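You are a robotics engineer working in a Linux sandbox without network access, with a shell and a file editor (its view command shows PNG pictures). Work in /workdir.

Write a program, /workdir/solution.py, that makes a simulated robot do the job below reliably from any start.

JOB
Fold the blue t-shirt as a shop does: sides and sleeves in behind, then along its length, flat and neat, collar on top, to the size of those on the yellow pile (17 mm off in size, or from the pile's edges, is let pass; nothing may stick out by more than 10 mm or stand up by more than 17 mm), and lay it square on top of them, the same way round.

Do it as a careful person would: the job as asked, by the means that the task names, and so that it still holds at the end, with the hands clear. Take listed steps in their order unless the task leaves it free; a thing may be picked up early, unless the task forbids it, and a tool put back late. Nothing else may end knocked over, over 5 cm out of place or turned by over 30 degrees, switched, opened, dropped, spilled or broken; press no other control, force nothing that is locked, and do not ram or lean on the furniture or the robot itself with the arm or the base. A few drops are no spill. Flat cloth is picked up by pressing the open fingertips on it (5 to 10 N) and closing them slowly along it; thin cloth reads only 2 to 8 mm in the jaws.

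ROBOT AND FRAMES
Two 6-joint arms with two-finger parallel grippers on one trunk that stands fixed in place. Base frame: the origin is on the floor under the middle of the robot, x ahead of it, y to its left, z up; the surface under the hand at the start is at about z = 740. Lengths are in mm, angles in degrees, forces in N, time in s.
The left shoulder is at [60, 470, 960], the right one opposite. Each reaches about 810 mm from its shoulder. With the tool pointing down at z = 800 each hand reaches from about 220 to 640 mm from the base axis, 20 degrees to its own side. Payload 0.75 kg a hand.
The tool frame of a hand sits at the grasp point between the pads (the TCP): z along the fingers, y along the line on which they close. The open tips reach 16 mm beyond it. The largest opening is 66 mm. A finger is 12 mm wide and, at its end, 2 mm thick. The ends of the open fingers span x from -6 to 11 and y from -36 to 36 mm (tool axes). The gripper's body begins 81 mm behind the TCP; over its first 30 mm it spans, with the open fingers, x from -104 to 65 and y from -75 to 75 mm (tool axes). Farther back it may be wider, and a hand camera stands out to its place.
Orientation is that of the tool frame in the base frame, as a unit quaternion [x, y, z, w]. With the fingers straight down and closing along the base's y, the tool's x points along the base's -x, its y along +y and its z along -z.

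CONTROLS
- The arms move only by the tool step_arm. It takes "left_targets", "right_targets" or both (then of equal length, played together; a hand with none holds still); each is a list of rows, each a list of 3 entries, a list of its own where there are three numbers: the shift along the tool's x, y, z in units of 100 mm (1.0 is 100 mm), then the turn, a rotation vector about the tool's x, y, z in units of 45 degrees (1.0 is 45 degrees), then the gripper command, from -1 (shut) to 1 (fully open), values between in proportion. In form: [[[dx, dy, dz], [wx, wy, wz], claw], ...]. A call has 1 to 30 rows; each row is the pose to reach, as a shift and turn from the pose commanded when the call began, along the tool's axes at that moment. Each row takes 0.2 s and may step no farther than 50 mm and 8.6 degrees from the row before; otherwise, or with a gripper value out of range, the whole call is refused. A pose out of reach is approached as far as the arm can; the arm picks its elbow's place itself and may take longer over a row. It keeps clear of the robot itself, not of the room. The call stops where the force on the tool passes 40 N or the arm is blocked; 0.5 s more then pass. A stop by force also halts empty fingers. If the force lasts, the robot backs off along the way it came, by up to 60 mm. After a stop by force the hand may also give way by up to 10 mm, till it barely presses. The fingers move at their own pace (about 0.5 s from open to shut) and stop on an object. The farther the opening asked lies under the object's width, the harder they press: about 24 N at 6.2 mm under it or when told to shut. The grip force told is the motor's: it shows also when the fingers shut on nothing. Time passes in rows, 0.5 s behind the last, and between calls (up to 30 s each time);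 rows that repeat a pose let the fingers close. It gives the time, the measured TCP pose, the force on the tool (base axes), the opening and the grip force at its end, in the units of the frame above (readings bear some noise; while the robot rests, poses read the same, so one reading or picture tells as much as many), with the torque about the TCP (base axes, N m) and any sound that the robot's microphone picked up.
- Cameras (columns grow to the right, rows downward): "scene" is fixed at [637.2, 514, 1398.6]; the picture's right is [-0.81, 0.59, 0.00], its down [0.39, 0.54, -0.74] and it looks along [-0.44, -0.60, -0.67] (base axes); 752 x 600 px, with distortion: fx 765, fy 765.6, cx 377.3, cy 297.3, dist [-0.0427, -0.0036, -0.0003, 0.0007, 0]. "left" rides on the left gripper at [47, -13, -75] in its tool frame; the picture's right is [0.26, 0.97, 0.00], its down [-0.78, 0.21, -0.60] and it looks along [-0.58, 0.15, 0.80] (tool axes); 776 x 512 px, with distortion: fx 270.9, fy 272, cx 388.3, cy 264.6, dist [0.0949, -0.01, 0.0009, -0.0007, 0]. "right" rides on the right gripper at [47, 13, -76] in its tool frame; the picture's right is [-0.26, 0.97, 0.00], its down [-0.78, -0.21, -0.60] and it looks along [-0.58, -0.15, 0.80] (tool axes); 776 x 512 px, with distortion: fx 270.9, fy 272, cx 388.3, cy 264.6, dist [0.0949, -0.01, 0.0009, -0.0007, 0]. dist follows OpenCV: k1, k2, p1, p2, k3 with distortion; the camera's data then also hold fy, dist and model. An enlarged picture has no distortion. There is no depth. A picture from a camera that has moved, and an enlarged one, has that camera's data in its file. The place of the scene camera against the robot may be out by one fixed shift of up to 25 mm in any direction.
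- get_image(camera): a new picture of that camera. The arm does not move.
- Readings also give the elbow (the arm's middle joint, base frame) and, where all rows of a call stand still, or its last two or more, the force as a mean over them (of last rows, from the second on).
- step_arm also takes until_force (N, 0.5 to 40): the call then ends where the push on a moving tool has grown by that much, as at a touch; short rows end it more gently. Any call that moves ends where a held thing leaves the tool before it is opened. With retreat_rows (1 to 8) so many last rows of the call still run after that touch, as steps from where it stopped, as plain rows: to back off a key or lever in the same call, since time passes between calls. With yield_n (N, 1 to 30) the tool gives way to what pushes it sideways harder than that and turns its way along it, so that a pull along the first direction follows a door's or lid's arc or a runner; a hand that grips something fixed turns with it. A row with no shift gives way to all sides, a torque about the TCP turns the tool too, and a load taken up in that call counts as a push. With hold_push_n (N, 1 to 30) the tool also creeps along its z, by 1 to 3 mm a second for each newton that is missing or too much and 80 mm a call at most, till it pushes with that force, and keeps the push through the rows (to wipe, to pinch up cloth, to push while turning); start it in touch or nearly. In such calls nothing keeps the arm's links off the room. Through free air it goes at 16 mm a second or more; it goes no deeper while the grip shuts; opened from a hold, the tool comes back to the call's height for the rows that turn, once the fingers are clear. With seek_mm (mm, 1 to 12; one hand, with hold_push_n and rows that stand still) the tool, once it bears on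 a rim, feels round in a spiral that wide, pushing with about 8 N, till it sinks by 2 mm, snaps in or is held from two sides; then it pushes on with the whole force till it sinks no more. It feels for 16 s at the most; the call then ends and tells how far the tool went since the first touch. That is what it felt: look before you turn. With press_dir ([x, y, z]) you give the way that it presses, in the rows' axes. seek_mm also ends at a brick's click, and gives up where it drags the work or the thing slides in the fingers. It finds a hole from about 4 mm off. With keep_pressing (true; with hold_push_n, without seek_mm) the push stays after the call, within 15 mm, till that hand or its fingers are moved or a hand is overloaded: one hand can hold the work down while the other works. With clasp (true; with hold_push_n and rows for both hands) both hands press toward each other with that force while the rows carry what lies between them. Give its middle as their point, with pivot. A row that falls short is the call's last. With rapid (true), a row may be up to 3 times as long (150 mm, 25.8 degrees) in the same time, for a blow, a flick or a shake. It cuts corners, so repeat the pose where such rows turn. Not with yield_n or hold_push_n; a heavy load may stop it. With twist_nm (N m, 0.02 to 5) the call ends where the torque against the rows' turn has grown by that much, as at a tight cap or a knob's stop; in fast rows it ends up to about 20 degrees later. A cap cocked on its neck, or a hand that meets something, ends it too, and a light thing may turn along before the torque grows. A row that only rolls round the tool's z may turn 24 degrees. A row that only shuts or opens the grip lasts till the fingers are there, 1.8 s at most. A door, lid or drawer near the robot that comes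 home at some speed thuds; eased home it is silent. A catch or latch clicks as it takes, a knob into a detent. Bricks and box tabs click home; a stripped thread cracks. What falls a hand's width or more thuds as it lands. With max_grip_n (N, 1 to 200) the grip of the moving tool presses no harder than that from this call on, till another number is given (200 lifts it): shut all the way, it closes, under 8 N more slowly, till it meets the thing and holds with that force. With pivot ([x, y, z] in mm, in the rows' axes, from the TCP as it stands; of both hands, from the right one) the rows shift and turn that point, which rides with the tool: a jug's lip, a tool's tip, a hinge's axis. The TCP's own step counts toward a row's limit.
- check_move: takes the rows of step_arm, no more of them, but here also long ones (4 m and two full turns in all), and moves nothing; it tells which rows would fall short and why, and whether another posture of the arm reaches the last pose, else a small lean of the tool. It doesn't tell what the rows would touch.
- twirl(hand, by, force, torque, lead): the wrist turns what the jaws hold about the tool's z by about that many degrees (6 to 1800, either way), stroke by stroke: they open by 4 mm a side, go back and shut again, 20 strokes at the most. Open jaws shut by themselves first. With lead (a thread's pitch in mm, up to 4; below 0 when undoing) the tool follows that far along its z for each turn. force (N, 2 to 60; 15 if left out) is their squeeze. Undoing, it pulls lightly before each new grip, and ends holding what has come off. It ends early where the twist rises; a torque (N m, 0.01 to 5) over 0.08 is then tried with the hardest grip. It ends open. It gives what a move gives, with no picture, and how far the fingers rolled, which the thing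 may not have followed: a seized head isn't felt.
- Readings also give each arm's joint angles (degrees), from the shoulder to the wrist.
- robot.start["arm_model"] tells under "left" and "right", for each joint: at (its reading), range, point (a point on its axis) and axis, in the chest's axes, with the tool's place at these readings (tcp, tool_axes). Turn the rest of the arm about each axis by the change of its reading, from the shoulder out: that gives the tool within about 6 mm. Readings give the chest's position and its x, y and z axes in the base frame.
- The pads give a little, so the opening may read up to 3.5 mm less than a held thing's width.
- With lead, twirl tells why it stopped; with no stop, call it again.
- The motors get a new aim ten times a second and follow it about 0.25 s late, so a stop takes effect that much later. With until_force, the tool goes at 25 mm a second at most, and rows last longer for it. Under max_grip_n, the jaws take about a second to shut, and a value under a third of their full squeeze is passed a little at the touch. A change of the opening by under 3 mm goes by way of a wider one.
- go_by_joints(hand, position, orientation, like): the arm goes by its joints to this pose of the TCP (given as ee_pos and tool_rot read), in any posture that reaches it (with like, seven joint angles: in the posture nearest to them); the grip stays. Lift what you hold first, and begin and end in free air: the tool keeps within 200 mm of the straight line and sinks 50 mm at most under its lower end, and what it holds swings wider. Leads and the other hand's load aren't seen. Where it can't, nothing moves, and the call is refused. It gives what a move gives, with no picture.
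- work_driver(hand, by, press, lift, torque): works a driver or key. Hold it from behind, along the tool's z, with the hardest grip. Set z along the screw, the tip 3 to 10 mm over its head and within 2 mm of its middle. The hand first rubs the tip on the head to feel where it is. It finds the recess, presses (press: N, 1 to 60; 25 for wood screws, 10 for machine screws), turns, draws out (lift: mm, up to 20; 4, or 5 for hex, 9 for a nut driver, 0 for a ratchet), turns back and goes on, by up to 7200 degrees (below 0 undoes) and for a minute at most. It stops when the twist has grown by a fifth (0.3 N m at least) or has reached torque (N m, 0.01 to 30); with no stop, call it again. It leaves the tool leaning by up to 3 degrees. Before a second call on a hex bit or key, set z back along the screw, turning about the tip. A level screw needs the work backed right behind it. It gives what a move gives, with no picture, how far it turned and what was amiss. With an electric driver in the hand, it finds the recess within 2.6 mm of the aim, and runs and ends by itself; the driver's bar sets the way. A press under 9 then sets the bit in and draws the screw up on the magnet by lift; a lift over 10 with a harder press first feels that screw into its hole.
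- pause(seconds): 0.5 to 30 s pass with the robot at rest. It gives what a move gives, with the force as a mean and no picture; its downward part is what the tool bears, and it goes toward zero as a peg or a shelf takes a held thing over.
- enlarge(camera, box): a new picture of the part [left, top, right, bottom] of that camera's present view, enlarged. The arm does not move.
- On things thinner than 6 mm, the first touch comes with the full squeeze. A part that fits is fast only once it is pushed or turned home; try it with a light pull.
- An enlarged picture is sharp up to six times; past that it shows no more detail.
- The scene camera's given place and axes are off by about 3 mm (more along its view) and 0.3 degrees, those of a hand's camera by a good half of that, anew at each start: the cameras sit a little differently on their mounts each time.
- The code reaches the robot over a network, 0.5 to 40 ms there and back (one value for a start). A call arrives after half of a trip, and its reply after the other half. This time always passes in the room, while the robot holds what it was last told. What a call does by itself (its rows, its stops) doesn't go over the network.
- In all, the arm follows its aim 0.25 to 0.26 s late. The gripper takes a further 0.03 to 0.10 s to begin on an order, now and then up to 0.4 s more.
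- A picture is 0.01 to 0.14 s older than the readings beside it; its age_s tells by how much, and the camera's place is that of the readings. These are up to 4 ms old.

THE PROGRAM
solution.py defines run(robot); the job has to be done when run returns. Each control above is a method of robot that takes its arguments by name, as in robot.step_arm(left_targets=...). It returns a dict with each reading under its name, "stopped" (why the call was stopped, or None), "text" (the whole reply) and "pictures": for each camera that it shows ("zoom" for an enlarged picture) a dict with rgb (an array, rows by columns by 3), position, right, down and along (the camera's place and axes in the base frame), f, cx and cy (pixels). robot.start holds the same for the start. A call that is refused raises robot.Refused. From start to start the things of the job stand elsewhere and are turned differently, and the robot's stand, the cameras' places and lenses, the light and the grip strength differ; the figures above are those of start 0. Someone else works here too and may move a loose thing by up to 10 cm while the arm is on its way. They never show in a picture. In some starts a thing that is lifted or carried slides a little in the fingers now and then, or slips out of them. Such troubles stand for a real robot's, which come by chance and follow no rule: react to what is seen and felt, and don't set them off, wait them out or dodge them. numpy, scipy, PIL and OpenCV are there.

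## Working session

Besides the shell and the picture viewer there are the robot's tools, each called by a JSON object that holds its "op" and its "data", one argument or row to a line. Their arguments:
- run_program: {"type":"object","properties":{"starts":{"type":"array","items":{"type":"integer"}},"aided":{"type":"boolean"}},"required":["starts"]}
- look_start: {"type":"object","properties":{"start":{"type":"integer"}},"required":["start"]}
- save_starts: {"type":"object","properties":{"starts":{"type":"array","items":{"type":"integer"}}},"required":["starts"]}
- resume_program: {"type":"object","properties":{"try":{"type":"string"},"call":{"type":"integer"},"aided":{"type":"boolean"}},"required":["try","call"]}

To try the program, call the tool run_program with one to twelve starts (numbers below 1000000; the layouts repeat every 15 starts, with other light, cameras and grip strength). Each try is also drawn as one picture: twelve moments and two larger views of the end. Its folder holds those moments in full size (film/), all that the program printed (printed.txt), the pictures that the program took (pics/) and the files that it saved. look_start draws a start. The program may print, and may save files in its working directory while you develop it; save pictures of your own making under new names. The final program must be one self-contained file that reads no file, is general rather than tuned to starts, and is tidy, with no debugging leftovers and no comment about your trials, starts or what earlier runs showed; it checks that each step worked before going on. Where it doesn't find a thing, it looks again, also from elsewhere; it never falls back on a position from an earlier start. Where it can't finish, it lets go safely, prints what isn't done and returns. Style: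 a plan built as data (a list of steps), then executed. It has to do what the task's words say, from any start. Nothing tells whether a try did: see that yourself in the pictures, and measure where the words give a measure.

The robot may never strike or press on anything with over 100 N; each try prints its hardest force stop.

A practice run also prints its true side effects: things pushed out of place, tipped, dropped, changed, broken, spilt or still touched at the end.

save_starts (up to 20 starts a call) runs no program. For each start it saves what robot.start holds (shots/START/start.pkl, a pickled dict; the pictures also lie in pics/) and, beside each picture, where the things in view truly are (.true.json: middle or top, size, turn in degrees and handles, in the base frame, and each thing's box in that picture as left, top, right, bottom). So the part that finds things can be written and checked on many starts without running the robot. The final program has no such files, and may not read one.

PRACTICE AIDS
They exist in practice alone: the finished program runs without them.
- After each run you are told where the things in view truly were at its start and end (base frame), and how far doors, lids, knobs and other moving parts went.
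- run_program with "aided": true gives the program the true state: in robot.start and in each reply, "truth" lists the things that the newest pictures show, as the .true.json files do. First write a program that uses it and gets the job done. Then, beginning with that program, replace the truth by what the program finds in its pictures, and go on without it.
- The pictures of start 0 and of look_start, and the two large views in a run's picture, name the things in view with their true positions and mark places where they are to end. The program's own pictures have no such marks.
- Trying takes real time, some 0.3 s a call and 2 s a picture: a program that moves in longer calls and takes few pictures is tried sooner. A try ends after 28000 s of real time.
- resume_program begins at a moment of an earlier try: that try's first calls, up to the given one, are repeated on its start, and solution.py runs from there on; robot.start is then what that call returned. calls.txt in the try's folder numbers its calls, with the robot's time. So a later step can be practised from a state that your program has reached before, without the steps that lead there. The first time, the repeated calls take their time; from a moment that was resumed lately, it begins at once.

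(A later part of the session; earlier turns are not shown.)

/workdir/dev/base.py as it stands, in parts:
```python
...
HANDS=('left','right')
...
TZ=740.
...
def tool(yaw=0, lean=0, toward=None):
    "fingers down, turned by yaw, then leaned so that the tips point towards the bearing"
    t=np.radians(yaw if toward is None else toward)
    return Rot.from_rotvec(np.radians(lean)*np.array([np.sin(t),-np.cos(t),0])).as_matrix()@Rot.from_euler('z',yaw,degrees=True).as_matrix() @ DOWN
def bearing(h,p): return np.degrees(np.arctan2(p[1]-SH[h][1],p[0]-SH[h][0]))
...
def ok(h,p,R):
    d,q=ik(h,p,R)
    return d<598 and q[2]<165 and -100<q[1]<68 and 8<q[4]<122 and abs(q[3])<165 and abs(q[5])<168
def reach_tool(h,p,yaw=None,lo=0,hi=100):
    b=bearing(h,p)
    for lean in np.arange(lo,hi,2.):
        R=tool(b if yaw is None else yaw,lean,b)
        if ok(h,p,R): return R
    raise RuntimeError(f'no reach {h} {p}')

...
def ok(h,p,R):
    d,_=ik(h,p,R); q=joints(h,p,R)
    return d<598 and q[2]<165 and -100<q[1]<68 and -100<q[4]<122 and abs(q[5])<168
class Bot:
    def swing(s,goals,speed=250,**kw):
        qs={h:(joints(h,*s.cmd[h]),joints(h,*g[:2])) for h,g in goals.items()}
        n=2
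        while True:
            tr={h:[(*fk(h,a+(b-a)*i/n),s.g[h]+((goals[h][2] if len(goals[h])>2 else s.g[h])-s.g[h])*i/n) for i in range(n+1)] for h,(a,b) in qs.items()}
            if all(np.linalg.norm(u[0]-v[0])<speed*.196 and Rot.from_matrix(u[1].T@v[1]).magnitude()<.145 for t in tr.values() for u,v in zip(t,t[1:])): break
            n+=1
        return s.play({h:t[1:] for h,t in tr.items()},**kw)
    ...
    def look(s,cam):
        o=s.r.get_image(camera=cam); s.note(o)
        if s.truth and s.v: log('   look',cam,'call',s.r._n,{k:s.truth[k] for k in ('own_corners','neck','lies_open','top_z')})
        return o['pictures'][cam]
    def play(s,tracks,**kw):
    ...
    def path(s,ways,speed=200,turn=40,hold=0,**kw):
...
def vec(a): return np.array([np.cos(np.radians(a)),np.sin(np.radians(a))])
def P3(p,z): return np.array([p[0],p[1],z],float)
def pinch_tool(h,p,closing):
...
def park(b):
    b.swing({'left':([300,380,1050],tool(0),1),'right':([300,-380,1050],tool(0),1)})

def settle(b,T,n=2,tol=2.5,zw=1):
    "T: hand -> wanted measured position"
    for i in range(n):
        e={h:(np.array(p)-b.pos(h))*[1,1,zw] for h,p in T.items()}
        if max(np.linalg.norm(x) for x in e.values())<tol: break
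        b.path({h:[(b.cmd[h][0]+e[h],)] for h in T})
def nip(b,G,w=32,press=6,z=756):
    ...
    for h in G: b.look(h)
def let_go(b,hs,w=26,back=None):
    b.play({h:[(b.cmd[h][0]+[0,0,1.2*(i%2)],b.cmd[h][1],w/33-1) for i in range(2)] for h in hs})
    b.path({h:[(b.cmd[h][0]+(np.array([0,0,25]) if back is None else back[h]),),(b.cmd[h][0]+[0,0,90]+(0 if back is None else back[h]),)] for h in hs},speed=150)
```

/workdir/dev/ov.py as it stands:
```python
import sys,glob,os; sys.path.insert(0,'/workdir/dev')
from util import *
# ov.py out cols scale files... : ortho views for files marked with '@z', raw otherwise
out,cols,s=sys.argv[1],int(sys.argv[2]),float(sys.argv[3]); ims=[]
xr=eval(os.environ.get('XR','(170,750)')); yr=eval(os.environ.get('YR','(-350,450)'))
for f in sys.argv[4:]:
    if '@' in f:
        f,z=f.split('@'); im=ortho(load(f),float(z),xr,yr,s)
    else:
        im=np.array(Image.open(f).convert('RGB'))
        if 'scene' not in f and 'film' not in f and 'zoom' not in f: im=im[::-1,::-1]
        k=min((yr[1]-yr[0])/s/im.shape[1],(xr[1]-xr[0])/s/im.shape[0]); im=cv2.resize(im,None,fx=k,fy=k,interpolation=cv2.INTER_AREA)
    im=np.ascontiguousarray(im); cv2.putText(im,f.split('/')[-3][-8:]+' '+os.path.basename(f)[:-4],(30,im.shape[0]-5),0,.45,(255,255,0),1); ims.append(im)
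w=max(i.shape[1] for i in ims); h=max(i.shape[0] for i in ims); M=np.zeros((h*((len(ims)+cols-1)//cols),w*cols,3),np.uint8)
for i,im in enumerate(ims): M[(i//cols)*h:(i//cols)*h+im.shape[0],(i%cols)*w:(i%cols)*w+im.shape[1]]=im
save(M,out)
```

View /workdir/view/a.png

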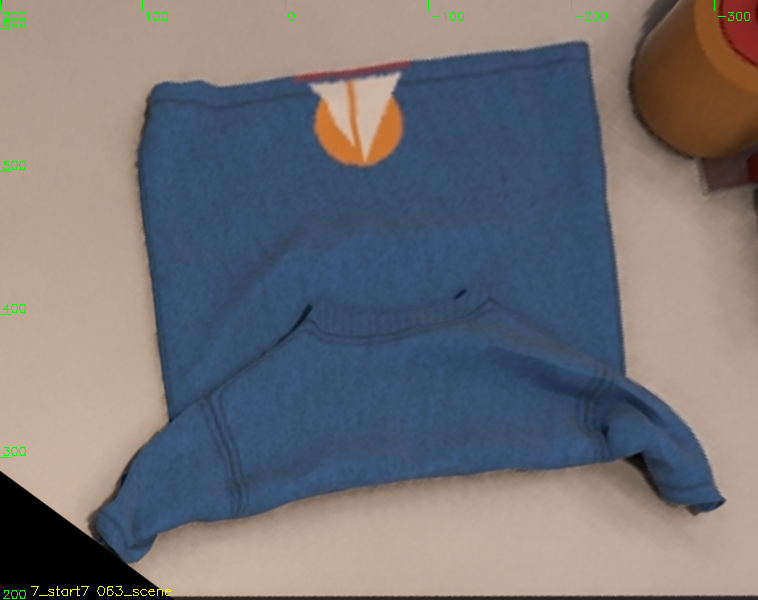

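```bash
cd /workdir && sed -n 20,30p runs/007_start7/log.txt | cut -c1-150; sed -n 24,28p runs/007_start7/calls.txt; cat > dev/exp7.py <<'E'
def run(robot):
    b=Bot(robot); w=228; y0=-20; rot=30
    u=vec(rot); v=vec(rot+90)   # u: from the held line to the tail
    sh=np.array([430,y0]); M=sh-209*u+115*v
    def both(d,z):
        G={}
        for h,sg in (('left',1),('right',-1)):
            p=P3(M+d*u+sg*w*v,z); p[0]=max(p[0],265)
            G[h]=(p,reach_tool(h,p,-sg*50+rot,lo=20))
        return G
    b.swing(both(370,TZ+360)); b.look('scene')
    W=[both(370,TZ+320),both(200,TZ+140),both(75,810),both(0,772)]
    b.path({h:[x[h] for x in W] for h in HANDS},speed=170)
    let_go(b,HANDS,40)
    park(b); b.look('scene')
E
cat dev/base.py dev/exp7.py > solution.py && python3 dev/mock.py
```

```text
   look right call 20 {'own_corners': [[384.0, -16.0, 1107.0], [421.0, 31.0, 1352.0], [438.0, 95.0, 1062.0], [484.0, -7.0, 898.0]], 'neck': [445.0, 14
t=26.4 real=112 #21 right cmd [484.  -9. 912.] err [-1.7  1.6  2.9] w 2.0 F [-0.8, -0.3, 0.2] 
pair 1 3 446.5
t=29.8 real=126 #22 left cmd [ 620.  143. 1100.] err [-2.6 -3.4 -5.4] w 2.2 F [-9.9, 4.8, -4.5] 
t=29.8 real=126 #22 right cmd [ 620. -303. 1100.] err [  0.8  -2.4 -12.6] w 2.0 F [-0.8, 0.0, -2.3] 
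   look scene call 23 {'own_corners': [[613.0, -30.0, 860.0], [612.0, 153.0, 1085.0], [658.0, 60.0, 791.0], [615.0, -313.0, 1085.0]], 'neck': [630.0, 
t=34.4 real=145 #24 left cmd [255. 143. 765.] err [ 6.  -4.8  3.1] w 2.2 F [1.2, -0.9, 1.4] 
t=34.4 real=145 #24 right cmd [ 255. -303.  765.] err [11.1  4.4  8. ] w 2.0 F [1.4, 0.8, 2.0] 
      ["right hand out of reach, approached as far as the arm can: row 18 (row 18: the arm would meet the robot's body; short by 9.0 mm and 0.0 degree
resync left 35.2
resync right 35.9
24 35.2 s go_by_joints
25 35.9 s go_by_joints
26 36.8 s step_arm
27 38.5 s step_arm
28 40.6 s step_arm
mock ok 11.9
```

{"op": "resume_program", "data": {
  "try": "007_start7",
  "call": 21
}}

```text
start 7: the program ran to its end; ended at 46 s after 7 calls; force stops 0; side effects: none; picture: runs/011_start7/film.png
truly, at the start (base frame, mm): blue t-shirt middle [423.0, 50.0, 768.0], its own corners (two of the hem, then the upper outer ends) [[493.0, 16.0, 742.0], [396.0, 16.0, 741.0], [459.0, 129.0, 741.0], [460.0, 83.0, 777.0]], the middle of its top edge [447.0, 87.0, 769.0], 22% lying open; folded yellow t-shirt middle [399.0, 338.0, 771.0], turned -90.0 degrees; folded yellow t-shirt middle [409.0, 341.0, 750.0], turned -93.0 degrees; red tape gun middle [539.0, -306.0, 769.0], turned 10.0 degrees
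truly, at the end (base frame, mm): blue t-shirt middle [365.0, 48.0, 750.0], its own corners (two of the hem, then the upper outer ends) [[415.0, 117.0, 742.0], [264.0, 198.0, 756.0], [509.0, 212.0, 741.0], [300.0, -224.0, 745.0]], the middle of its top edge [494.0, -47.0, 742.0], 59% lying open; folded yellow t-shirt middle [399.0, 338.0, 771.0], turned -90.0 degrees; brown carton left wall middle [345.0, -455.0, 749.0], turned to 2.0 degrees (shut 90.0, open 0.0); brown carton left bottom flap middle [255.0, -455.0, 749.0], turned to 0.0 degrees (shut 90.0, open 0.0); folded yellow t-shirt middle [409.0, 341.0, 750.0], turned -93.0 degrees; brown carton middle [345.0, -490.0, 742.0], turned -90.0 degrees; brown carton front bottom flap middle [251.0, -490.0, 742.0], turned to 0.0 degrees (shut 90.0, open 0.0); brown carton left top flap middle [435.0, -455.0, 749.0], turned to 0.0 degrees (shut 90.0, open 0.0); brown carton front top flap middle [439.0, -490.0, 742.0], turned to 0.0 degrees (shut 90.0, open 0.0); red tape gun middle [539.0, -306.0, 769.0], turned 10.0 degrees; brown carton back wall middle [345.0, -660.0, 752.0], turned to 178.0 degrees (shut 90.0, open 0.0); brown carton back bottom flap middle [251.0, -660.0, 752.0], turned to 0.0 degrees (shut 90.0, open 0.0); brown carton back top flap middle [439.0, -660.0, 752.0], turned to 0.0 degrees (shut 90.0, open 0.0); leaflet middle [629.0, -595.0, 873.0], turned -90.0 degrees
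truly, parts that move: brown carton left wall turns from 90 (shut) to 0 (open) degrees: 2 at the start, 2 to 2 on the way, 2 at the end; brown carton left top flap turns from 90 (shut) to 0 (open) degrees: 0 at the start, 0 to 0 on the way, 0 at the end; brown carton left bottom flap turns from 90 (shut) to 0 (open) degrees: 0 at the start, 0 to 0 on the way, 0 at the end; brown carton front top flap turns from 90 (shut) to 0 (open) degrees: 0 at the start, 0 to 0 on the way, 0 at the end; brown carton front bottom flap turns from 90 (shut) to 0 (open) degrees: 0 at the start, 0 to 0 on the way, 0 at the end; brown carton back wall turns from 90 (shut) to 0 (open) degrees: 178 at the start, 178 to 178 on the way, 178 at the end; brown carton back bottom flap turns from 90 (shut) to 0 (open) degrees: 0 at the start, 0 to 0 on the way, 0 at the end; brown carton back top flap turns from 90 (shut) to 0 (open) degrees: 0 at the start, 0 to 0 on the way, 0 at the end
```

```bash
cd /workdir && cut -c1-150 runs/011_start7/log.txt; tail -3 runs/011_start7/calls.txt;  P=(runs/011_start7/pics/*scene.png); python3 dev/ov.py view/a.png 2 1.3 ${P[-2]} ${P[-1]}@742
```

```text
t=31.9 real=7 #2 left cmd [ 398.  358. 1100.] err [ 1.8 -2.   2.3] w 2.2 F [3.2, -1.1, 1.2] 
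t=31.9 real=7 #2 right cmd [ 626.  -37. 1100.] err [-2.5  1.5  6.8] w 1.9 F [-9.7, -6.8, -3.5] 
t=36.1 real=25 #4 left cmd [265. 173. 772.] err [8.1 6.9 1.9] w 2.2 F [-2.5, 3.2, 2.1] 
t=36.1 real=25 #4 right cmd [ 306. -222.  772.] err [11.7  1.1  3. ] w 2.0 F [3.7, 1.4, -3.3] 
t=41.8 real=43 #5 left cmd [265. 173. 773.] err [9.4 4.2 1. ] w 40.1 F [0.4, 0.6, 0.8] 
t=41.8 real=43 #5 right cmd [ 306. -222.  773.] err [10.1  0.2  4. ] w 40.0 F [2.1, 1.9, -4.5] 
t=43.1 real=48 #6 left cmd [265. 173. 863.] err [ 5.9  8.6 -2.9] w 40.1 F [0.8, 1.1, -4.2] 
t=43.1 real=48 #6 right cmd [ 306. -222.  863.] err [ 3.6 -4.6 -1.7] w 40.0 F [0.3, -1.0, -2.1] 
t=45.6 real=52 #7 left cmd [ 300.  380. 1050.] err [ 2.   0.2 -1.9] w 66.0 F [0.2, -1.1, -1.5] 
t=45.6 real=52 #7 right cmd [ 300. -380. 1050.] err [ 0.3 -0.5 -0.2] w 66.0 F [-0.8, 1.2, -2.9] 
26 43.1 s step_arm
27 45.6 s step_arm
28 45.6 s get_image
```

View /workdir/view/a.png

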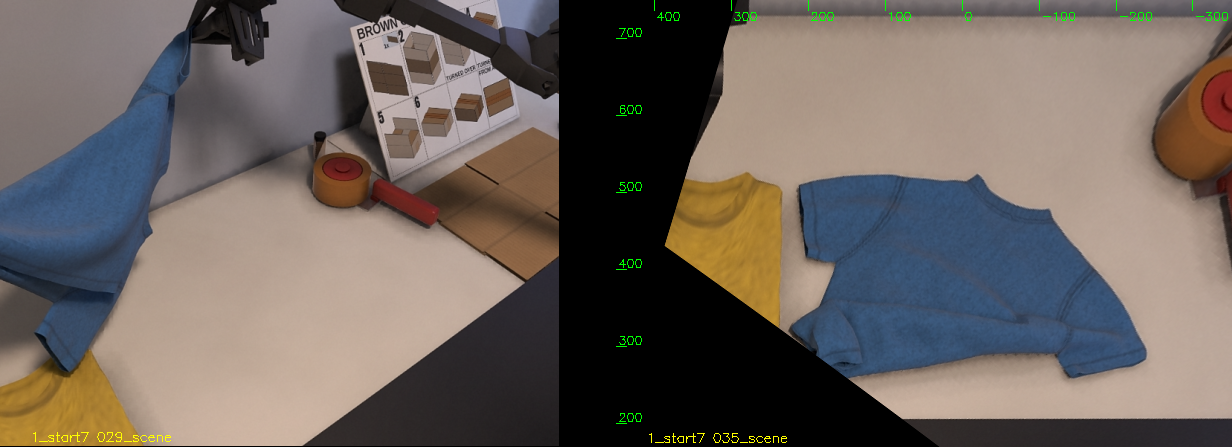

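```bash
cd /workdir && python3 - <<'E'
s=open('dev/base.py').read()
a=s.index('def let_go'); s=s[:a]+'''def let_go(b,hs,w=26,back=None):
    b.play({h:[(b.cmd[h][0]+[0,0,1.5*i],b.cmd[h][1],w/33-1) for i in (1,2)] for h in hs})
    b.path({h:[(b.cmd[h][0]+(np.array([0,0,25]) if back is None else back[h]),),(b.cmd[h][0]+[0,0,90]+(0 if back is None else back[h]),)] for h in hs},speed=150)
'''
open('dev/base.py','w').write(s)
E
cat > dev/exp8.py <<'E'
def run(robot):
    b=Bot(robot); y0=-10
    L=np.array([513,88])-8*vec(-28); Rr=np.array([384,-177])-8*vec(-28)
    nip(b,{'left':(L,tool(-118)),'right':(Rr,tool(62))})
    w=np.linalg.norm(L-Rr)/2+3
    b.path({h:[(b.cmd[h][0]+[-10,0,70],)] for h in HANDS})
    def both(x,z):
        return {h:(np.array([x,y0+sg*w,z]),reach_tool(h,[x,y0+sg*w,z],-sg*90,lo=0)) for h,sg in (('left',1),('right',-1))}
    b.swing(both(420,1140)); b.swing(both(640,1140)); b.look('scene')
    W=[both(640,1105),both(560,1020),both(450,910),both(330,815),both(255,772)]
    b.path({h:[x[h] for x in W] for h in HANDS},speed=170); b.look('scene')
    for h in HANDS: b.look(h)
    let_go(b,HANDS,30)
    park(b); b.look('scene')
E
cat dev/base.py dev/exp8.py > solution.py && python3 dev/mock.py
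```

```text
mock ok 21.6
```

{"op": "resume_program", "data": {
  "try": "011_start7",
  "call": 28
}}

```text
start 7: the program ran to its end; ended at 69 s after 21 calls; force stops 0; side effects: none; picture: runs/012_start7/film.png
truly, at the start (base frame, mm): blue t-shirt middle [423.0, 50.0, 768.0], its own corners (two of the hem, then the upper outer ends) [[493.0, 16.0, 742.0], [396.0, 16.0, 741.0], [459.0, 129.0, 741.0], [460.0, 83.0, 777.0]], the middle of its top edge [447.0, 87.0, 769.0], 22% lying open; folded yellow t-shirt middle [399.0, 338.0, 771.0], turned -90.0 degrees; folded yellow t-shirt middle [409.0, 341.0, 750.0], turned -93.0 degrees; red tape gun middle [539.0, -306.0, 769.0], turned 10.0 degrees
truly, at the end (base frame, mm): blue t-shirt middle [405.0, 10.0, 745.0], its own corners (two of the hem, then the upper outer ends) [[614.0, -124.0, 742.0], [619.0, 167.0, 752.0], [320.0, 230.0, 755.0], [314.0, -236.0, 741.0]], the middle of its top edge [202.0, 1.0, 744.0], 94% lying open; folded yellow t-shirt middle [399.0, 338.0, 771.0], turned -90.0 degrees; brown carton left wall middle [345.0, -455.0, 749.0], turned to 2.0 degrees (shut 90.0, open 0.0); brown carton left bottom flap middle [255.0, -455.0, 749.0], turned to 0.0 degrees (shut 90.0, open 0.0); brown carton middle [345.0, -490.0, 742.0], turned -90.0 degrees; brown carton front bottom flap middle [251.0, -490.0, 742.0], turned to 0.0 degrees (shut 90.0, open 0.0); brown carton left top flap middle [435.0, -455.0, 749.0], turned to 0.0 degrees (shut 90.0, open 0.0); brown carton front top flap middle [439.0, -490.0, 742.0], turned to 0.0 degrees (shut 90.0, open 0.0); red tape gun middle [539.0, -306.0, 769.0], turned 10.0 degrees; brown carton back wall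 middle [345.0, -660.0, 752.0], turned to 178.0 degrees (shut 90.0, open 0.0); brown carton back bottom flap middle [251.0, -660.0, 752.0], turned to 0.0 degrees (shut 90.0, open 0.0); brown carton back top flap middle [439.0, -660.0, 752.0], turned to 0.0 degrees (shut 90.0, open 0.0); leaflet middle [629.0, -595.0, 873.0], turned -90.0 degrees
truly, parts that move: brown carton left top flap turns from 90 (shut) to 0 (open) degrees: 0 at the start, 0 to 0 on the way, 0 at the end; brown carton front top flap turns from 90 (shut) to 0 (open) degrees: 0 at the start, 0 to 0 on the way, 0 at the end; brown carton left wall turns from 90 (shut) to 0 (open) degrees: 2 at the start, 2 to 2 on the way, 2 at the end; brown carton left bottom flap turns from 90 (shut) to 0 (open) degrees: 0 at the start, 0 to 0 on the way, 0 at the end; brown carton front bottom flap turns from 90 (shut) to 0 (open) degrees: 0 at the start, 0 to 0 on the way, 0 at the end; brown carton back wall turns from 90 (shut) to 0 (open) degrees: 178 at the start, 178 to 178 on the way, 178 at the end; brown carton back bottom flap turns from 90 (shut) to 0 (open) degrees: 0 at the start, 0 to 0 on the way, 0 at the end; brown carton back top flap turns from 90 (shut) to 0 (open) degrees: 0 at the start, 0 to 0 on the way, 0 at the end
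```

```bash
cd /workdir && R=runs/012_start7; cut -c1-130 $R/log.txt; tail -1 $R/calls.txt;  P=($R/pics/*scene.png); python3 dev/ov.py view/a.png 3 1.6 $(ls $R/pics/[0-9]*left.png | tail -3) ${P[-3]} ${P[-2]} ${P[-1]}@742
```

```text
t=49.7 real=2 #2 left cmd [506.  92. 826.] err [5.3 4.1 5.7] w 32.5 F [-0.9, 1.0, 0.4] 
t=49.7 real=2 #2 right cmd [ 377. -173.  826.] err [ 2.9 -3.9  7.9] w 32.3 F [-4.3, -3.9, 1.2] 
t=50.6 real=2 #3 left cmd [506.  92. 784.] err [ 7.5  2.4 12.3] w 32.5 F [0.3, 0.1, 1.7] 
t=50.6 real=2 #3 right cmd [ 377. -173.  784.] err [ 7.2  0.5 13.7] w 32.3 F [1.1, 0.1, 1.4] 
t=51.3 real=3 #4 left cmd [498.  89. 768.] err [8.4 3.8 9.9] w 32.5 F [1.9, -1.8, 1.7] 
t=51.3 real=3 #4 right cmd [ 370. -174.  766.] err [ 9.6 -1.  12.4] w 32.3 F [0.7, -0.1, 0.6] 
t=52.2 real=5 #5 left cmd [498.  89. 738.] err [ 9.5  2.9 19.5] w 32.8 F [-6.8, 6.8, 10.6] 
t=52.2 real=5 #5 right cmd [ 370. -174.  736.] err [11.4  0.3 23.6] w 32.3 F [-5.4, -6.9, 25.3] 
t=54.0 real=12 #8 left cmd [498.  89. 738.] err [10.7  0.6 19.2] w 3.4 F [-6.6, 5.4, 10.3] 
t=54.0 real=12 #8 right cmd [ 370. -174.  736.] err [10.9  5.3 22.5] w 1.9 F [-7.4, -4.9, 22.7] 
t=55.1 real=17 #11 left cmd [488.  89. 808.] err [ 5.4  4.6 -7.1] w 3.2 F [7.4, -5.7, -2.6] 
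t=55.1 real=17 #11 right cmd [ 360. -174.  806.] err [ 8.2 -2.3  0.1] w 1.9 F [4.0, 3.5, -2.2] 
t=57.2 real=24 #12 left cmd [ 420.  140. 1140.] err [ 4.3 -1.1 -7.5] w 3.2 F [1.4, -0.1, -2.3] 
t=57.2 real=24 #12 right cmd [ 420. -160. 1140.] err [ 0.  -0.1  3.1] w 1.9 F [-7.1, -5.0, -5.4] 
t=59.1 real=29 #13 left cmd [ 640.  140. 1140.] err [-1.1  0.1  3.4] w 3.2 F [-9.0, 4.3, -4.6] 
t=59.1 real=29 #13 right cmd [ 640. -160. 1140.] err [ 0.1 -3.8  3.3] w 1.9 F [6.9, 2.2, 2.5] 
t=63.5 real=41 #15 left cmd [255. 140. 772.] err [ 8.6  1.  -0.1] w 3.2 F [2.5, -5.1, -2.6] 
t=63.5 real=41 #15 right cmd [ 255. -160.  772.] err [10.5 -1.5  4.8] w 1.9 F [1.9, 3.1, -1.2] 
t=64.5 real=46 #19 left cmd [255. 140. 775.] err [ 7.6  2.8 -1.4] w 30.3 F [2.0, -3.2, -2.9] 
t=64.5 real=46 #19 right cmd [ 255. -160.  775.] err [ 9.9 -2.7  1.8] w 29.9 F [0.9, 1.0, -2.0] 
t=65.8 real=49 #20 left cmd [255. 140. 865.] err [ 5.2  6.6 -4.8] w 30.3 F [0.3, -0.1, -3.1] 
t=65.8 real=49 #20 right cmd [ 255. -160.  865.] err [ 2.9 -7.1 -1.4] w 29.9 F [-0.4, -0.8, -3.6] 
t=68.5 real=51 #21 left cmd [ 300.  380. 1050.] err [-0.3  0.2  4.8] w 66.0 F [3.2, -1.4, 2.0] 
t=68.5 real=51 #21 right cmd [ 300. -380. 1050.] err [-2.9  2.2 -1.9] w 66.0 F [0.2, -0.1, -2.9] 
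49 68.5 s get_image
```

View /workdir/view/a.png

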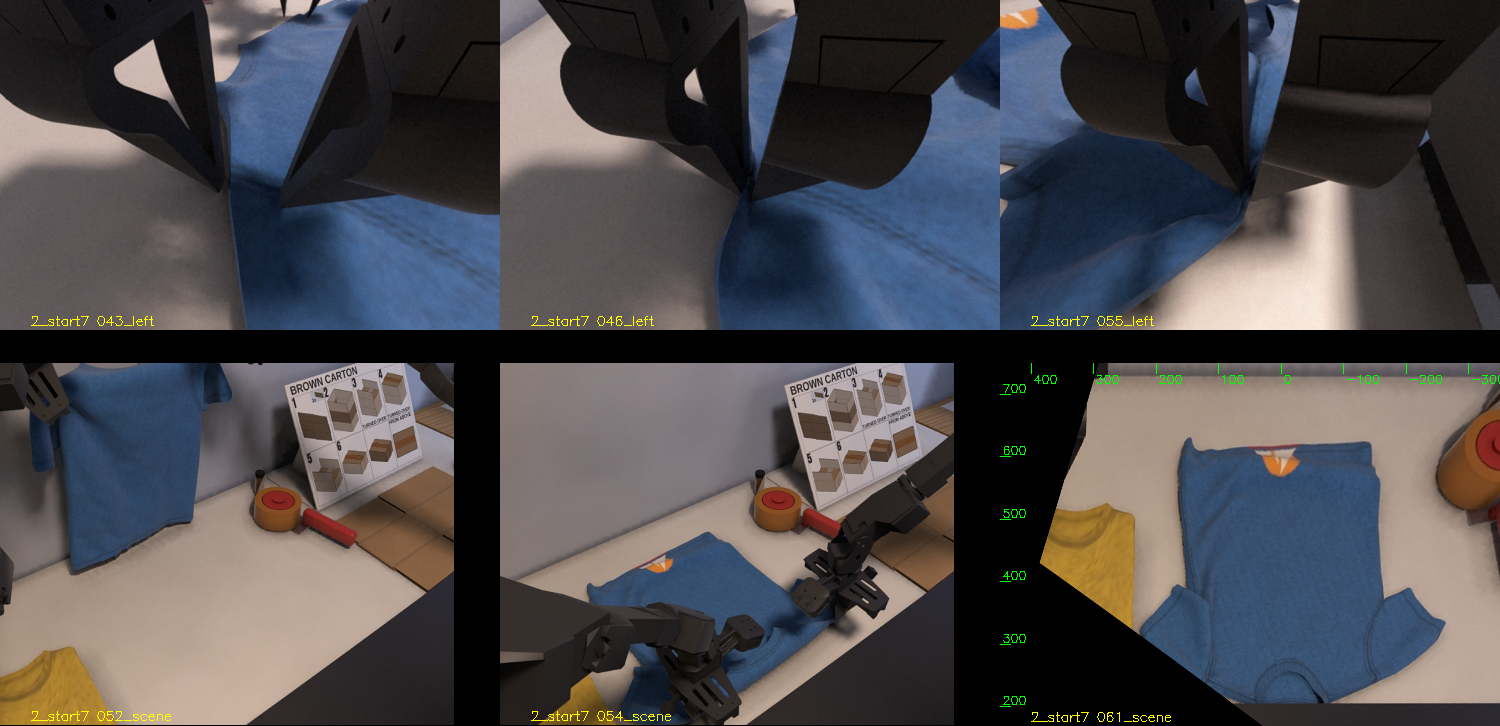

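```bash
cd /workdir && grep -n "57.2" runs/012_start7/calls.txt; cat > dev/exp9.py <<'E'
def run(robot):
    b=Bot(robot); y0=-10; w=150
    def both(x,z):
        return {h:(np.array([x,y0+sg*w,z]),reach_tool(h,[x,y0+sg*w,z],-sg*90,lo=0)) for h,sg in (('left',1),('right',-1))}
    b.swing(both(655,1140))
    W=[both(570,1085),both(450,950),both(330,830),both(255,772)]
    b.path({h:[x[h] for x in W] for h in HANDS},speed=170)
    let_go(b,HANDS,30)
    park(b); b.look('scene')
E
cat dev/base.py dev/exp9.py > solution.py && python3 dev/mock.py
```

```text
39:39 57.2 s step_arm
mock ok 12.3
```

{"op": "resume_program", "data": {
  "try": "012_start7",
  "call": 39
}}

```text
start 7: the program ran to its end; ended at 68 s after 6 calls; force stops 0; side effects: none; picture: runs/013_start7/film.png
truly, at the start (base frame, mm): blue t-shirt middle [423.0, 50.0, 768.0], its own corners (two of the hem, then the upper outer ends) [[493.0, 16.0, 742.0], [396.0, 16.0, 741.0], [459.0, 129.0, 741.0], [460.0, 83.0, 777.0]], the middle of its top edge [447.0, 87.0, 769.0], 22% lying open; folded yellow t-shirt middle [399.0, 338.0, 771.0], turned -90.0 degrees; folded yellow t-shirt middle [409.0, 341.0, 750.0], turned -93.0 degrees; red tape gun middle [539.0, -306.0, 769.0], turned 10.0 degrees
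truly, at the end (base frame, mm): blue t-shirt middle [407.0, 9.0, 745.0], its own corners (two of the hem, then the upper outer ends) [[636.0, -121.0, 742.0], [613.0, 178.0, 747.0], [332.0, 184.0, 741.0], [310.0, -236.0, 746.0]], the middle of its top edge [257.0, 12.0, 767.0], 89% lying open; folded yellow t-shirt middle [399.0, 338.0, 771.0], turned -90.0 degrees; brown carton left wall middle [345.0, -455.0, 749.0], turned to 2.0 degrees (shut 90.0, open 0.0); brown carton left bottom flap middle [255.0, -455.0, 749.0], turned to 0.0 degrees (shut 90.0, open 0.0); brown carton middle [345.0, -490.0, 742.0], turned -90.0 degrees; brown carton front bottom flap middle [251.0, -490.0, 742.0], turned to 0.0 degrees (shut 90.0, open 0.0); folded yellow t-shirt middle [409.0, 341.0, 750.0], turned -93.0 degrees; brown carton left top flap middle [435.0, -455.0, 749.0], turned to 0.0 degrees (shut 90.0, open 0.0); brown carton front top flap middle [439.0, -490.0, 742.0], turned to 0.0 degrees (shut 90.0, open 0.0); red tape gun middle [539.0, -306.0, 769.0], turned 10.0 degrees; brown carton back wall middle [345.0, -660.0, 752.0], turned to 178.0 degrees (shut 90.0, open 0.0); brown carton back bottom flap middle [251.0, -660.0, 752.0], turned to 0.0 degrees (shut 90.0, open 0.0); brown carton back top flap middle [439.0, -660.0, 752.0], turned to 0.0 degrees (shut 90.0, open 0.0); leaflet middle [629.0, -595.0, 873.0], turned -90.0 degrees
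truly, parts that move: brown carton left wall turns from 90 (shut) to 0 (open) degrees: 2 at the start, 2 to 2 on the way, 2 at the end; brown carton left bottom flap turns from 90 (shut) to 0 (open) degrees: 0 at the start, 0 to 0 on the way, 0 at the end; brown carton front bottom flap turns from 90 (shut) to 0 (open) degrees: 0 at the start, 0 to 0 on the way, 0 at the end; brown carton left top flap turns from 90 (shut) to 0 (open) degrees: 0 at the start, 0 to 0 on the way, 0 at the end; brown carton front top flap turns from 90 (shut) to 0 (open) degrees: 0 at the start, 0 to 0 on the way, 0 at the end; brown carton back wall turns from 90 (shut) to 0 (open) degrees: 178 at the start, 178 to 178 on the way, 178 at the end; brown carton back bottom flap turns from 90 (shut) to 0 (open) degrees: 0 at the start, 0 to 0 on the way, 0 at the end; brown carton back top flap turns from 90 (shut) to 0 (open) degrees: 0 at the start, 0 to 0 on the way, 0 at the end
```

```bash
cd /workdir && R=runs/013_start7; tail -1 $R/calls.txt;  P=($R/pics/*scene.png); XR="(170,670)" YR="(-300,300)" python3 dev/ov.py view/a.png 1 0.8  ${P[-1]}@744
```

```text
45 68.3 s get_image
```

View /workdir/view/a.png

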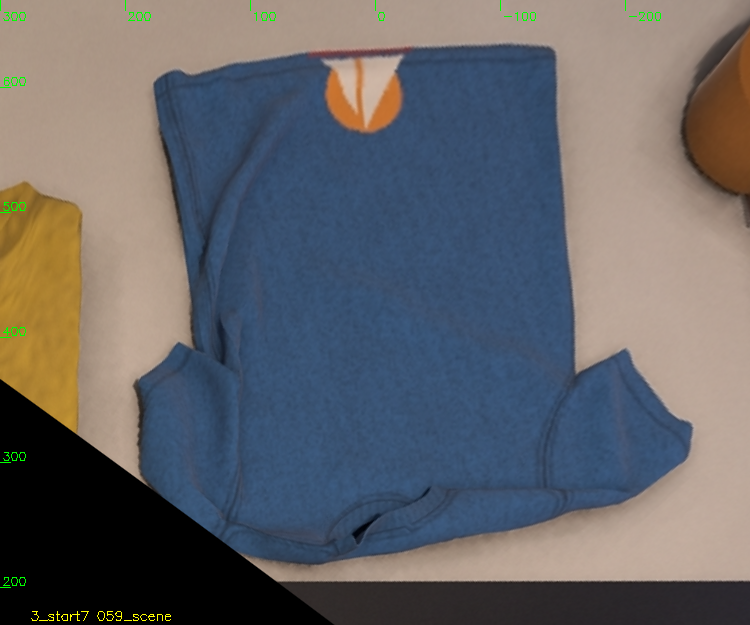

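```bash
cd /workdir && cat >> dev/base.py <<'E'
def flap(b,h,p,q,closing,H=.7,w=32,zend=764,turn=0):
    p=np.array(p,float); q=np.array(q,float)
    R=pinch_tool(h,P3(p,750),closing); nip(b,{h:(p,R)},w,press=3)
    R1=Rot.from_euler('z',turn,degrees=True).as_matrix()@R
    be=bearing(h,q)
    for lean in range(0,50,2):
        R2=Rot.from_rotvec(np.radians(lean)*np.array([np.sin(np.radians(be)),-np.cos(np.radians(be)),0])).as_matrix()@R1
        if ok(h,P3(q,zend-6),R2): break
    d=np.linalg.norm(q-p)/2; sl=Slerp([0,1],Rot.from_matrix([R,R2]))
    b.path({h:[(P3(p+(q-p)*t,zend+H*d*np.sin(np.pi*t)),sl(t).as_matrix()) for t in (.1,.25,.5,.75,.9,1)]},speed=130)
    settle(b,{h:P3(q,zend)},1)
    b.look('scene')
    let_go(b,[h],24)
def park1(b,h): b.swing({h:([300,380 if h=='left' else -380,1050],tool(0),1)})
E
cat > dev/exp10.py <<'E'
def run(robot):
    b=Bot(robot)
    flap(b,'right',(324,-250),(324,62),90); park1(b,'right'); b.look('scene')
    flap(b,'left',(585,150),(585,40),90); park1(b,'left'); b.look('scene')
E
cat dev/base.py dev/exp10.py > solution.py && python3 dev/mock.py; grep pinch /tmp/log.txt
```

```text
call 8 right reach? [324.  62. 835.] [64. 63. 29. -0. 88. 64.] 599
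mock ok 29.0
pinch tool right [ 324. -250.  750.] (np.float64(0.0), 0)
pinch tool left [585. 150. 750.] (np.float64(3.552713678800501e-15), 9)
```

{"op": "resume_program", "data": {
  "try": "012_start7",
  "call": 49
}}

```text
start 7: the program ran to its end; ended at 100 s after 28 calls; force stops 0; side effects: none; picture: runs/014_start7/film.png
truly, at the start (base frame, mm): blue t-shirt middle [423.0, 50.0, 768.0], its own corners (two of the hem, then the upper outer ends) [[493.0, 16.0, 742.0], [396.0, 16.0, 741.0], [459.0, 129.0, 741.0], [460.0, 83.0, 777.0]], the middle of its top edge [447.0, 87.0, 769.0], 22% lying open; folded yellow t-shirt middle [399.0, 338.0, 771.0], turned -90.0 degrees; folded yellow t-shirt middle [409.0, 341.0, 750.0], turned -93.0 degrees; red tape gun middle [539.0, -306.0, 769.0], turned 10.0 degrees
truly, at the end (base frame, mm): blue t-shirt middle [417.0, -3.0, 745.0], its own corners (two of the hem, then the upper outer ends) [[625.0, -139.0, 742.0], [612.0, 59.0, 758.0], [355.0, 218.0, 752.0], [312.0, -240.0, 742.0]], the middle of its top edge [214.0, 6.0, 745.0], 87% lying open; folded yellow t-shirt middle [399.0, 338.0, 771.0], turned -90.0 degrees; brown carton left wall middle [345.0, -455.0, 749.0], turned to 2.0 degrees (shut 90.0, open 0.0); brown carton left bottom flap middle [255.0, -455.0, 749.0], turned to 0.0 degrees (shut 90.0, open 0.0); brown carton middle [345.0, -490.0, 742.0], turned -90.0 degrees; brown carton front bottom flap middle [251.0, -490.0, 742.0], turned to 0.0 degrees (shut 90.0, open 0.0); brown carton left top flap middle [435.0, -455.0, 749.0], turned to 0.0 degrees (shut 90.0, open 0.0); brown carton front top flap middle [439.0, -490.0, 742.0], turned to 0.0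 degrees (shut 90.0, open 0.0); red tape gun middle [539.0, -306.0, 769.0], turned 10.0 degrees; brown carton back wall middle [345.0, -660.0, 752.0], turned to 178.0 degrees (shut 90.0, open 0.0); brown carton back bottom flap middle [251.0, -660.0, 752.0], turned to 0.0 degrees (shut 90.0, open 0.0); brown carton back top flap middle [439.0, -660.0, 752.0], turned to 0.0 degrees (shut 90.0, open 0.0); leaflet middle [629.0, -595.0, 873.0], turned -90.0 degrees
truly, parts that move: brown carton left bottom flap turns from 90 (shut) to 0 (open) degrees: 0 at the start, 0 to 0 on the way, 0 at the end; brown carton left wall turns from 90 (shut) to 0 (open) degrees: 2 at the start, 2 to 2 on the way, 2 at the end; brown carton front bottom flap turns from 90 (shut) to 0 (open) degrees: 0 at the start, 0 to 0 on the way, 0 at the end; brown carton left top flap turns from 90 (shut) to 0 (open) degrees: 0 at the start, 0 to 0 on the way, 0 at the end; brown carton front top flap turns from 90 (shut) to 0 (open) degrees: 0 at the start, 0 to 0 on the way, 0 at the end; brown carton back wall turns from 90 (shut) to 0 (open) degrees: 178 at the start, 178 to 178 on the way, 178 at the end; brown carton back bottom flap turns from 90 (shut) to 0 (open) degrees: 0 at the start, 0 to 0 on the way, 0 at the end; brown carton back top flap turns from 90 (shut) to 0 (open) degrees: 0 at the start, 0 to 0 on the way, 0 at the end
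```

```bash
cd /workdir && R=runs/014_start7; tail -1 $R/calls.txt;  P=($R/pics/*scene.png); XR="(170,670)" YR="(-300,300)" python3 dev/ov.py view/a.png 2 1  ${P[-4]} ${P[-3]}@744 ${P[-1]} ${P[-1]}@744
```

```text
77 99.9 s get_image
```

View /workdir/view/a.png

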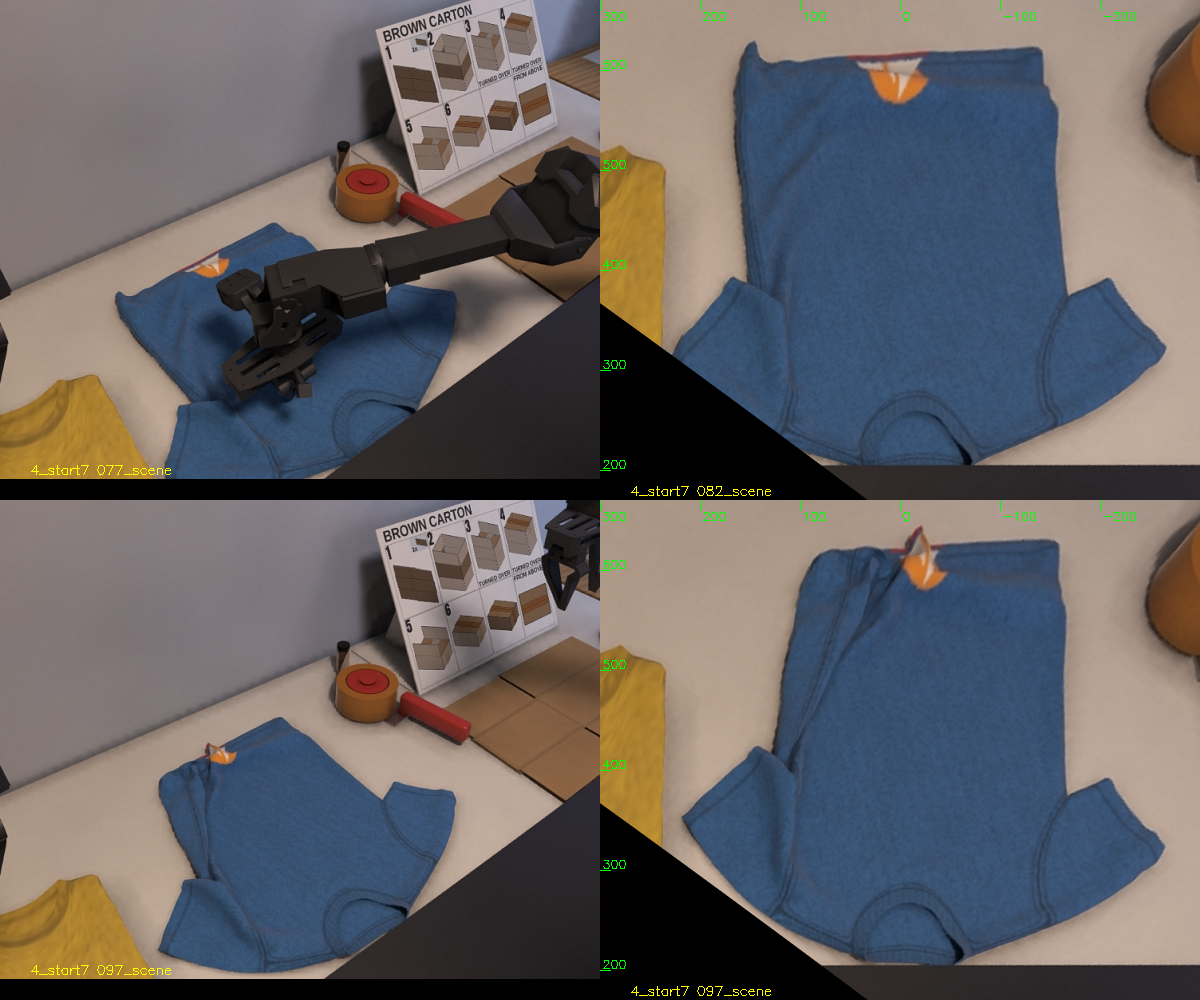

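```bash
cd /workdir && R=runs/014_start7; cut -c1-110 $R/log.txt | sed -n '4,10p;18,25p'; XR="(170,500)" YR="(-250,250)" python3 dev/ov.py view/a.png 3 1 $(ls $R/pics/[0-9]*right.png | tail -2) $(ls $R/pics/[0-9]*left.png | tail -2) $(ls $R/pics/*scene.png | tail -2 | head -1)
```

```text
t=71.9 real=2 #4 right cmd [ 314. -248.  768.] err [13.1 -0.7 11.4] w 31.8 F [0.2, 1.3, 1.5] 
t=72.8 real=4 #5 right cmd [ 314. -248.  741.] err [14.7  1.  19.1] w 31.3 F [-2.4, -4.0, 19.3] 
t=74.6 real=10 #7 right cmd [ 314. -248.  741.] err [15.2  6.4 18.7] w 0.0 F [0.1, 1.2, 14.7] 
t=79.0 real=16 #9 right cmd [324.  62. 764.] err [13.1 -7.3  6.8] w 0.0 F [-5.8, -10.9, 1.8] 
t=79.7 real=16 #10 right cmd [311.  69. 757.] err [12.5 -6.8  7.6] w 0.0 F [-3.5, -6.9, 1.0] 
t=80.7 real=19 #12 right cmd [311.  69. 760.] err [13.  -6.2  5.7] w 24.0 F [-2.9, -8.8, 0.6] 
t=82.0 real=20 #13 right cmd [311.  69. 850.] err [12.9 -6.5  1.7] w 24.0 F [-3.5, -7.1, -0.6] 
t=94.2 real=44 #23 left cmd [585.  40. 764.] err [ 8.3 11.1  1.1] w 1.9 F [-5.7, 5.1, 4.5] 
t=94.9 real=48 #24 left cmd [577.  29. 763.] err [12.1 12.2  1.8] w 1.9 F [-6.8, 7.5, 4.9] 
t=95.8 real=53 #26 left cmd [577.  29. 766.] err [10.4  8.5 -0.3] w 23.8 F [1.2, -0.8, 3.9] 
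t=97.2 real=57 #27 left cmd [577.  29. 856.] err [  4.7  10.7 -25.1] w 24.0 F [0.3, 0.0, -2.3] 
t=99.9 real=58 #28 left cmd [ 300.  380. 1050.] err [2.1 0.8 3. ] w 65.8 F [2.6, -1.4, 2.2] 
```

View /workdir/view/a.png

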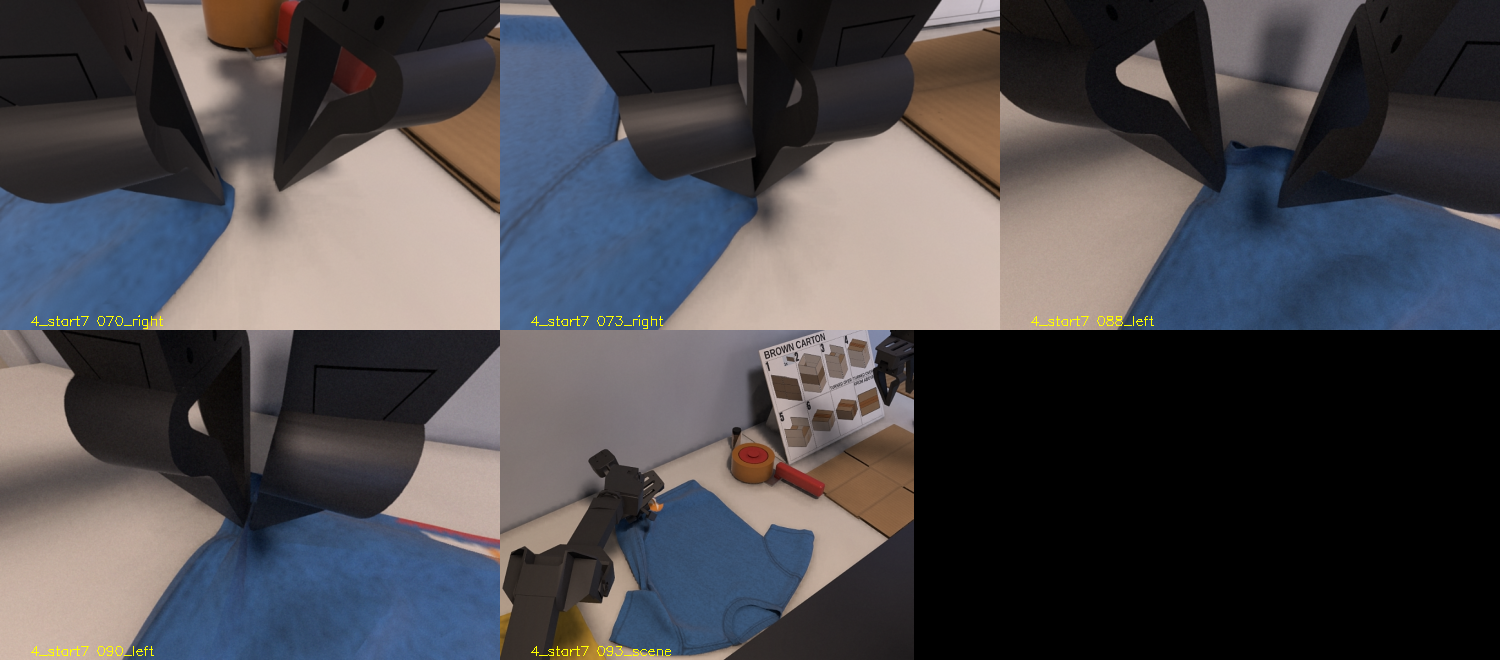

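```bash
cd /workdir && python3 - <<'E'
s=open('dev/base.py').read()
s=s.replace("def flap(b,h,p,q,closing,H=.7,w=32,zend=764,turn=0):","def flap(b,h,p,q,closing,prof=((.15,.17),(.5,.42),(.8,.3),(1,0)),w=32,zend=766,turn=0):")
s=s.replace("zend+H*d*np.sin(np.pi*t)),sl(t).as_matrix()) for t in (.1,.25,.5,.75,.9,1)]},speed=130)","zend+H*2*d),sl(min(t,1)).as_matrix()) for t,H in prof]},speed=130)")
s=s.replace("""    be=bearing(h,q)
    for lean in range(0,50,2):""","""    be=bearing(h,q); hh=max(H for t,H in prof)*np.linalg.norm(q-p)
    for lean in range(0,50,2):""").replace("if ok(h,P3(q,zend-6),R2): break","if ok(h,P3(q,zend-6),R2) and ok(h,P3(q,zend+hh*.8),R2): break")
open('dev/base.py','w').write(s)
E
cat > dev/exp10.py <<'E'
def run(robot):
    b=Bot(robot)
    flap(b,'right',(318,-226),(318,60),90,w=40); park1(b,'right'); b.look('scene')
    flap(b,'left',(580,158),(580,45),90,prof=((.3,.35),(.85,.85),(1.05,.6),(1,0))); park1(b,'left'); b.look('scene')
E
cat dev/base.py dev/exp10.py > solution.py && python3 dev/mock.py; grep pinch /tmp/log.txt
```

```text
mock ok 29.199999999999996
pinch tool right [ 318. -226.  750.] (np.float64(0.0), 0)
pinch tool left [580. 158. 750.] (np.float64(-3.552713678800501e-15), 6)
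```

{"op": "resume_program", "data": {
  "try": "012_start7",
  "call": 49
}}

```text
start 7: the program ran to its end; ended at 100 s after 28 calls; force stops 0; side effects: none; picture: runs/015_start7/film.png
truly, at the start (base frame, mm): blue t-shirt middle [423.0, 50.0, 768.0], its own corners (two of the hem, then the upper outer ends) [[493.0, 16.0, 742.0], [396.0, 16.0, 741.0], [459.0, 129.0, 741.0], [460.0, 83.0, 777.0]], the middle of its top edge [447.0, 87.0, 769.0], 22% lying open; folded yellow t-shirt middle [399.0, 338.0, 771.0], turned -90.0 degrees; folded yellow t-shirt middle [409.0, 341.0, 750.0], turned -93.0 degrees; red tape gun middle [539.0, -306.0, 769.0], turned 10.0 degrees
truly, at the end (base frame, mm): blue t-shirt middle [418.0, 29.0, 748.0], its own corners (two of the hem, then the upper outer ends) [[607.0, -134.0, 748.0], [622.0, 74.0, 769.0], [367.0, 219.0, 752.0], [338.0, 63.0, 765.0]], the middle of its top edge [212.0, 16.0, 743.0], 62% lying open; folded yellow t-shirt middle [399.0, 338.0, 771.0], turned -90.0 degrees; brown carton left wall middle [345.0, -455.0, 749.0], turned to 2.0 degrees (shut 90.0, open 0.0); brown carton left bottom flap middle [255.0, -455.0, 749.0], turned to 0.0 degrees (shut 90.0, open 0.0); brown carton middle [345.0, -490.0, 742.0], turned -90.0 degrees; brown carton front bottom flap middle [251.0, -490.0, 742.0], turned to 0.0 degrees (shut 90.0, open 0.0); brown carton left top flap middle [435.0, -455.0, 749.0], turned to 0.0 degrees (shut 90.0, open 0.0); brown carton front top flap middle [439.0, -490.0, 742.0], turned to 0.0 degrees (shut 90.0, open 0.0); red tape gun middle [539.0, -306.0, 769.0], turned 10.0 degrees; brown carton back wall middle [345.0, -660.0, 752.0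], turned to 178.0 degrees (shut 90.0, open 0.0); brown carton back bottom flap middle [251.0, -660.0, 752.0], turned to 0.0 degrees (shut 90.0, open 0.0); brown carton back top flap middle [439.0, -660.0, 752.0], turned to 0.0 degrees (shut 90.0, open 0.0); leaflet middle [629.0, -595.0, 873.0], turned -90.0 degrees
truly, parts that move: brown carton left wall turns from 90 (shut) to 0 (open) degrees: 2 at the start, 2 to 2 on the way, 2 at the end; brown carton left bottom flap turns from 90 (shut) to 0 (open) degrees: 0 at the start, 0 to 0 on the way, 0 at the end; brown carton front bottom flap turns from 90 (shut) to 0 (open) degrees: 0 at the start, 0 to 0 on the way, 0 at the end; brown carton left top flap turns from 90 (shut) to 0 (open) degrees: 0 at the start, 0 to 0 on the way, 0 at the end; brown carton front top flap turns from 90 (shut) to 0 (open) degrees: 0 at the start, 0 to 0 on the way, 0 at the end; brown carton back wall turns from 90 (shut) to 0 (open) degrees: 178 at the start, 178 to 178 on the way, 178 at the end; brown carton back bottom flap turns from 90 (shut) to 0 (open) degrees: 0 at the start, 0 to 0 on the way, 0 at the end; brown carton back top flap turns from 90 (shut) to 0 (open) degrees: 0 at the start, 0 to 0 on the way, 0 at the end
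```

```bash
cd /workdir && R=runs/015_start7; tail -1 $R/calls.txt;  P=($R/pics/*scene.png); XR="(170,670)" YR="(-300,300)" python3 dev/ov.py view/a.png 2 1  ${P[-3]} ${P[-3]}@744 ${P[-1]} ${P[-1]}@744
```

```text
77 100.1 s get_image
```

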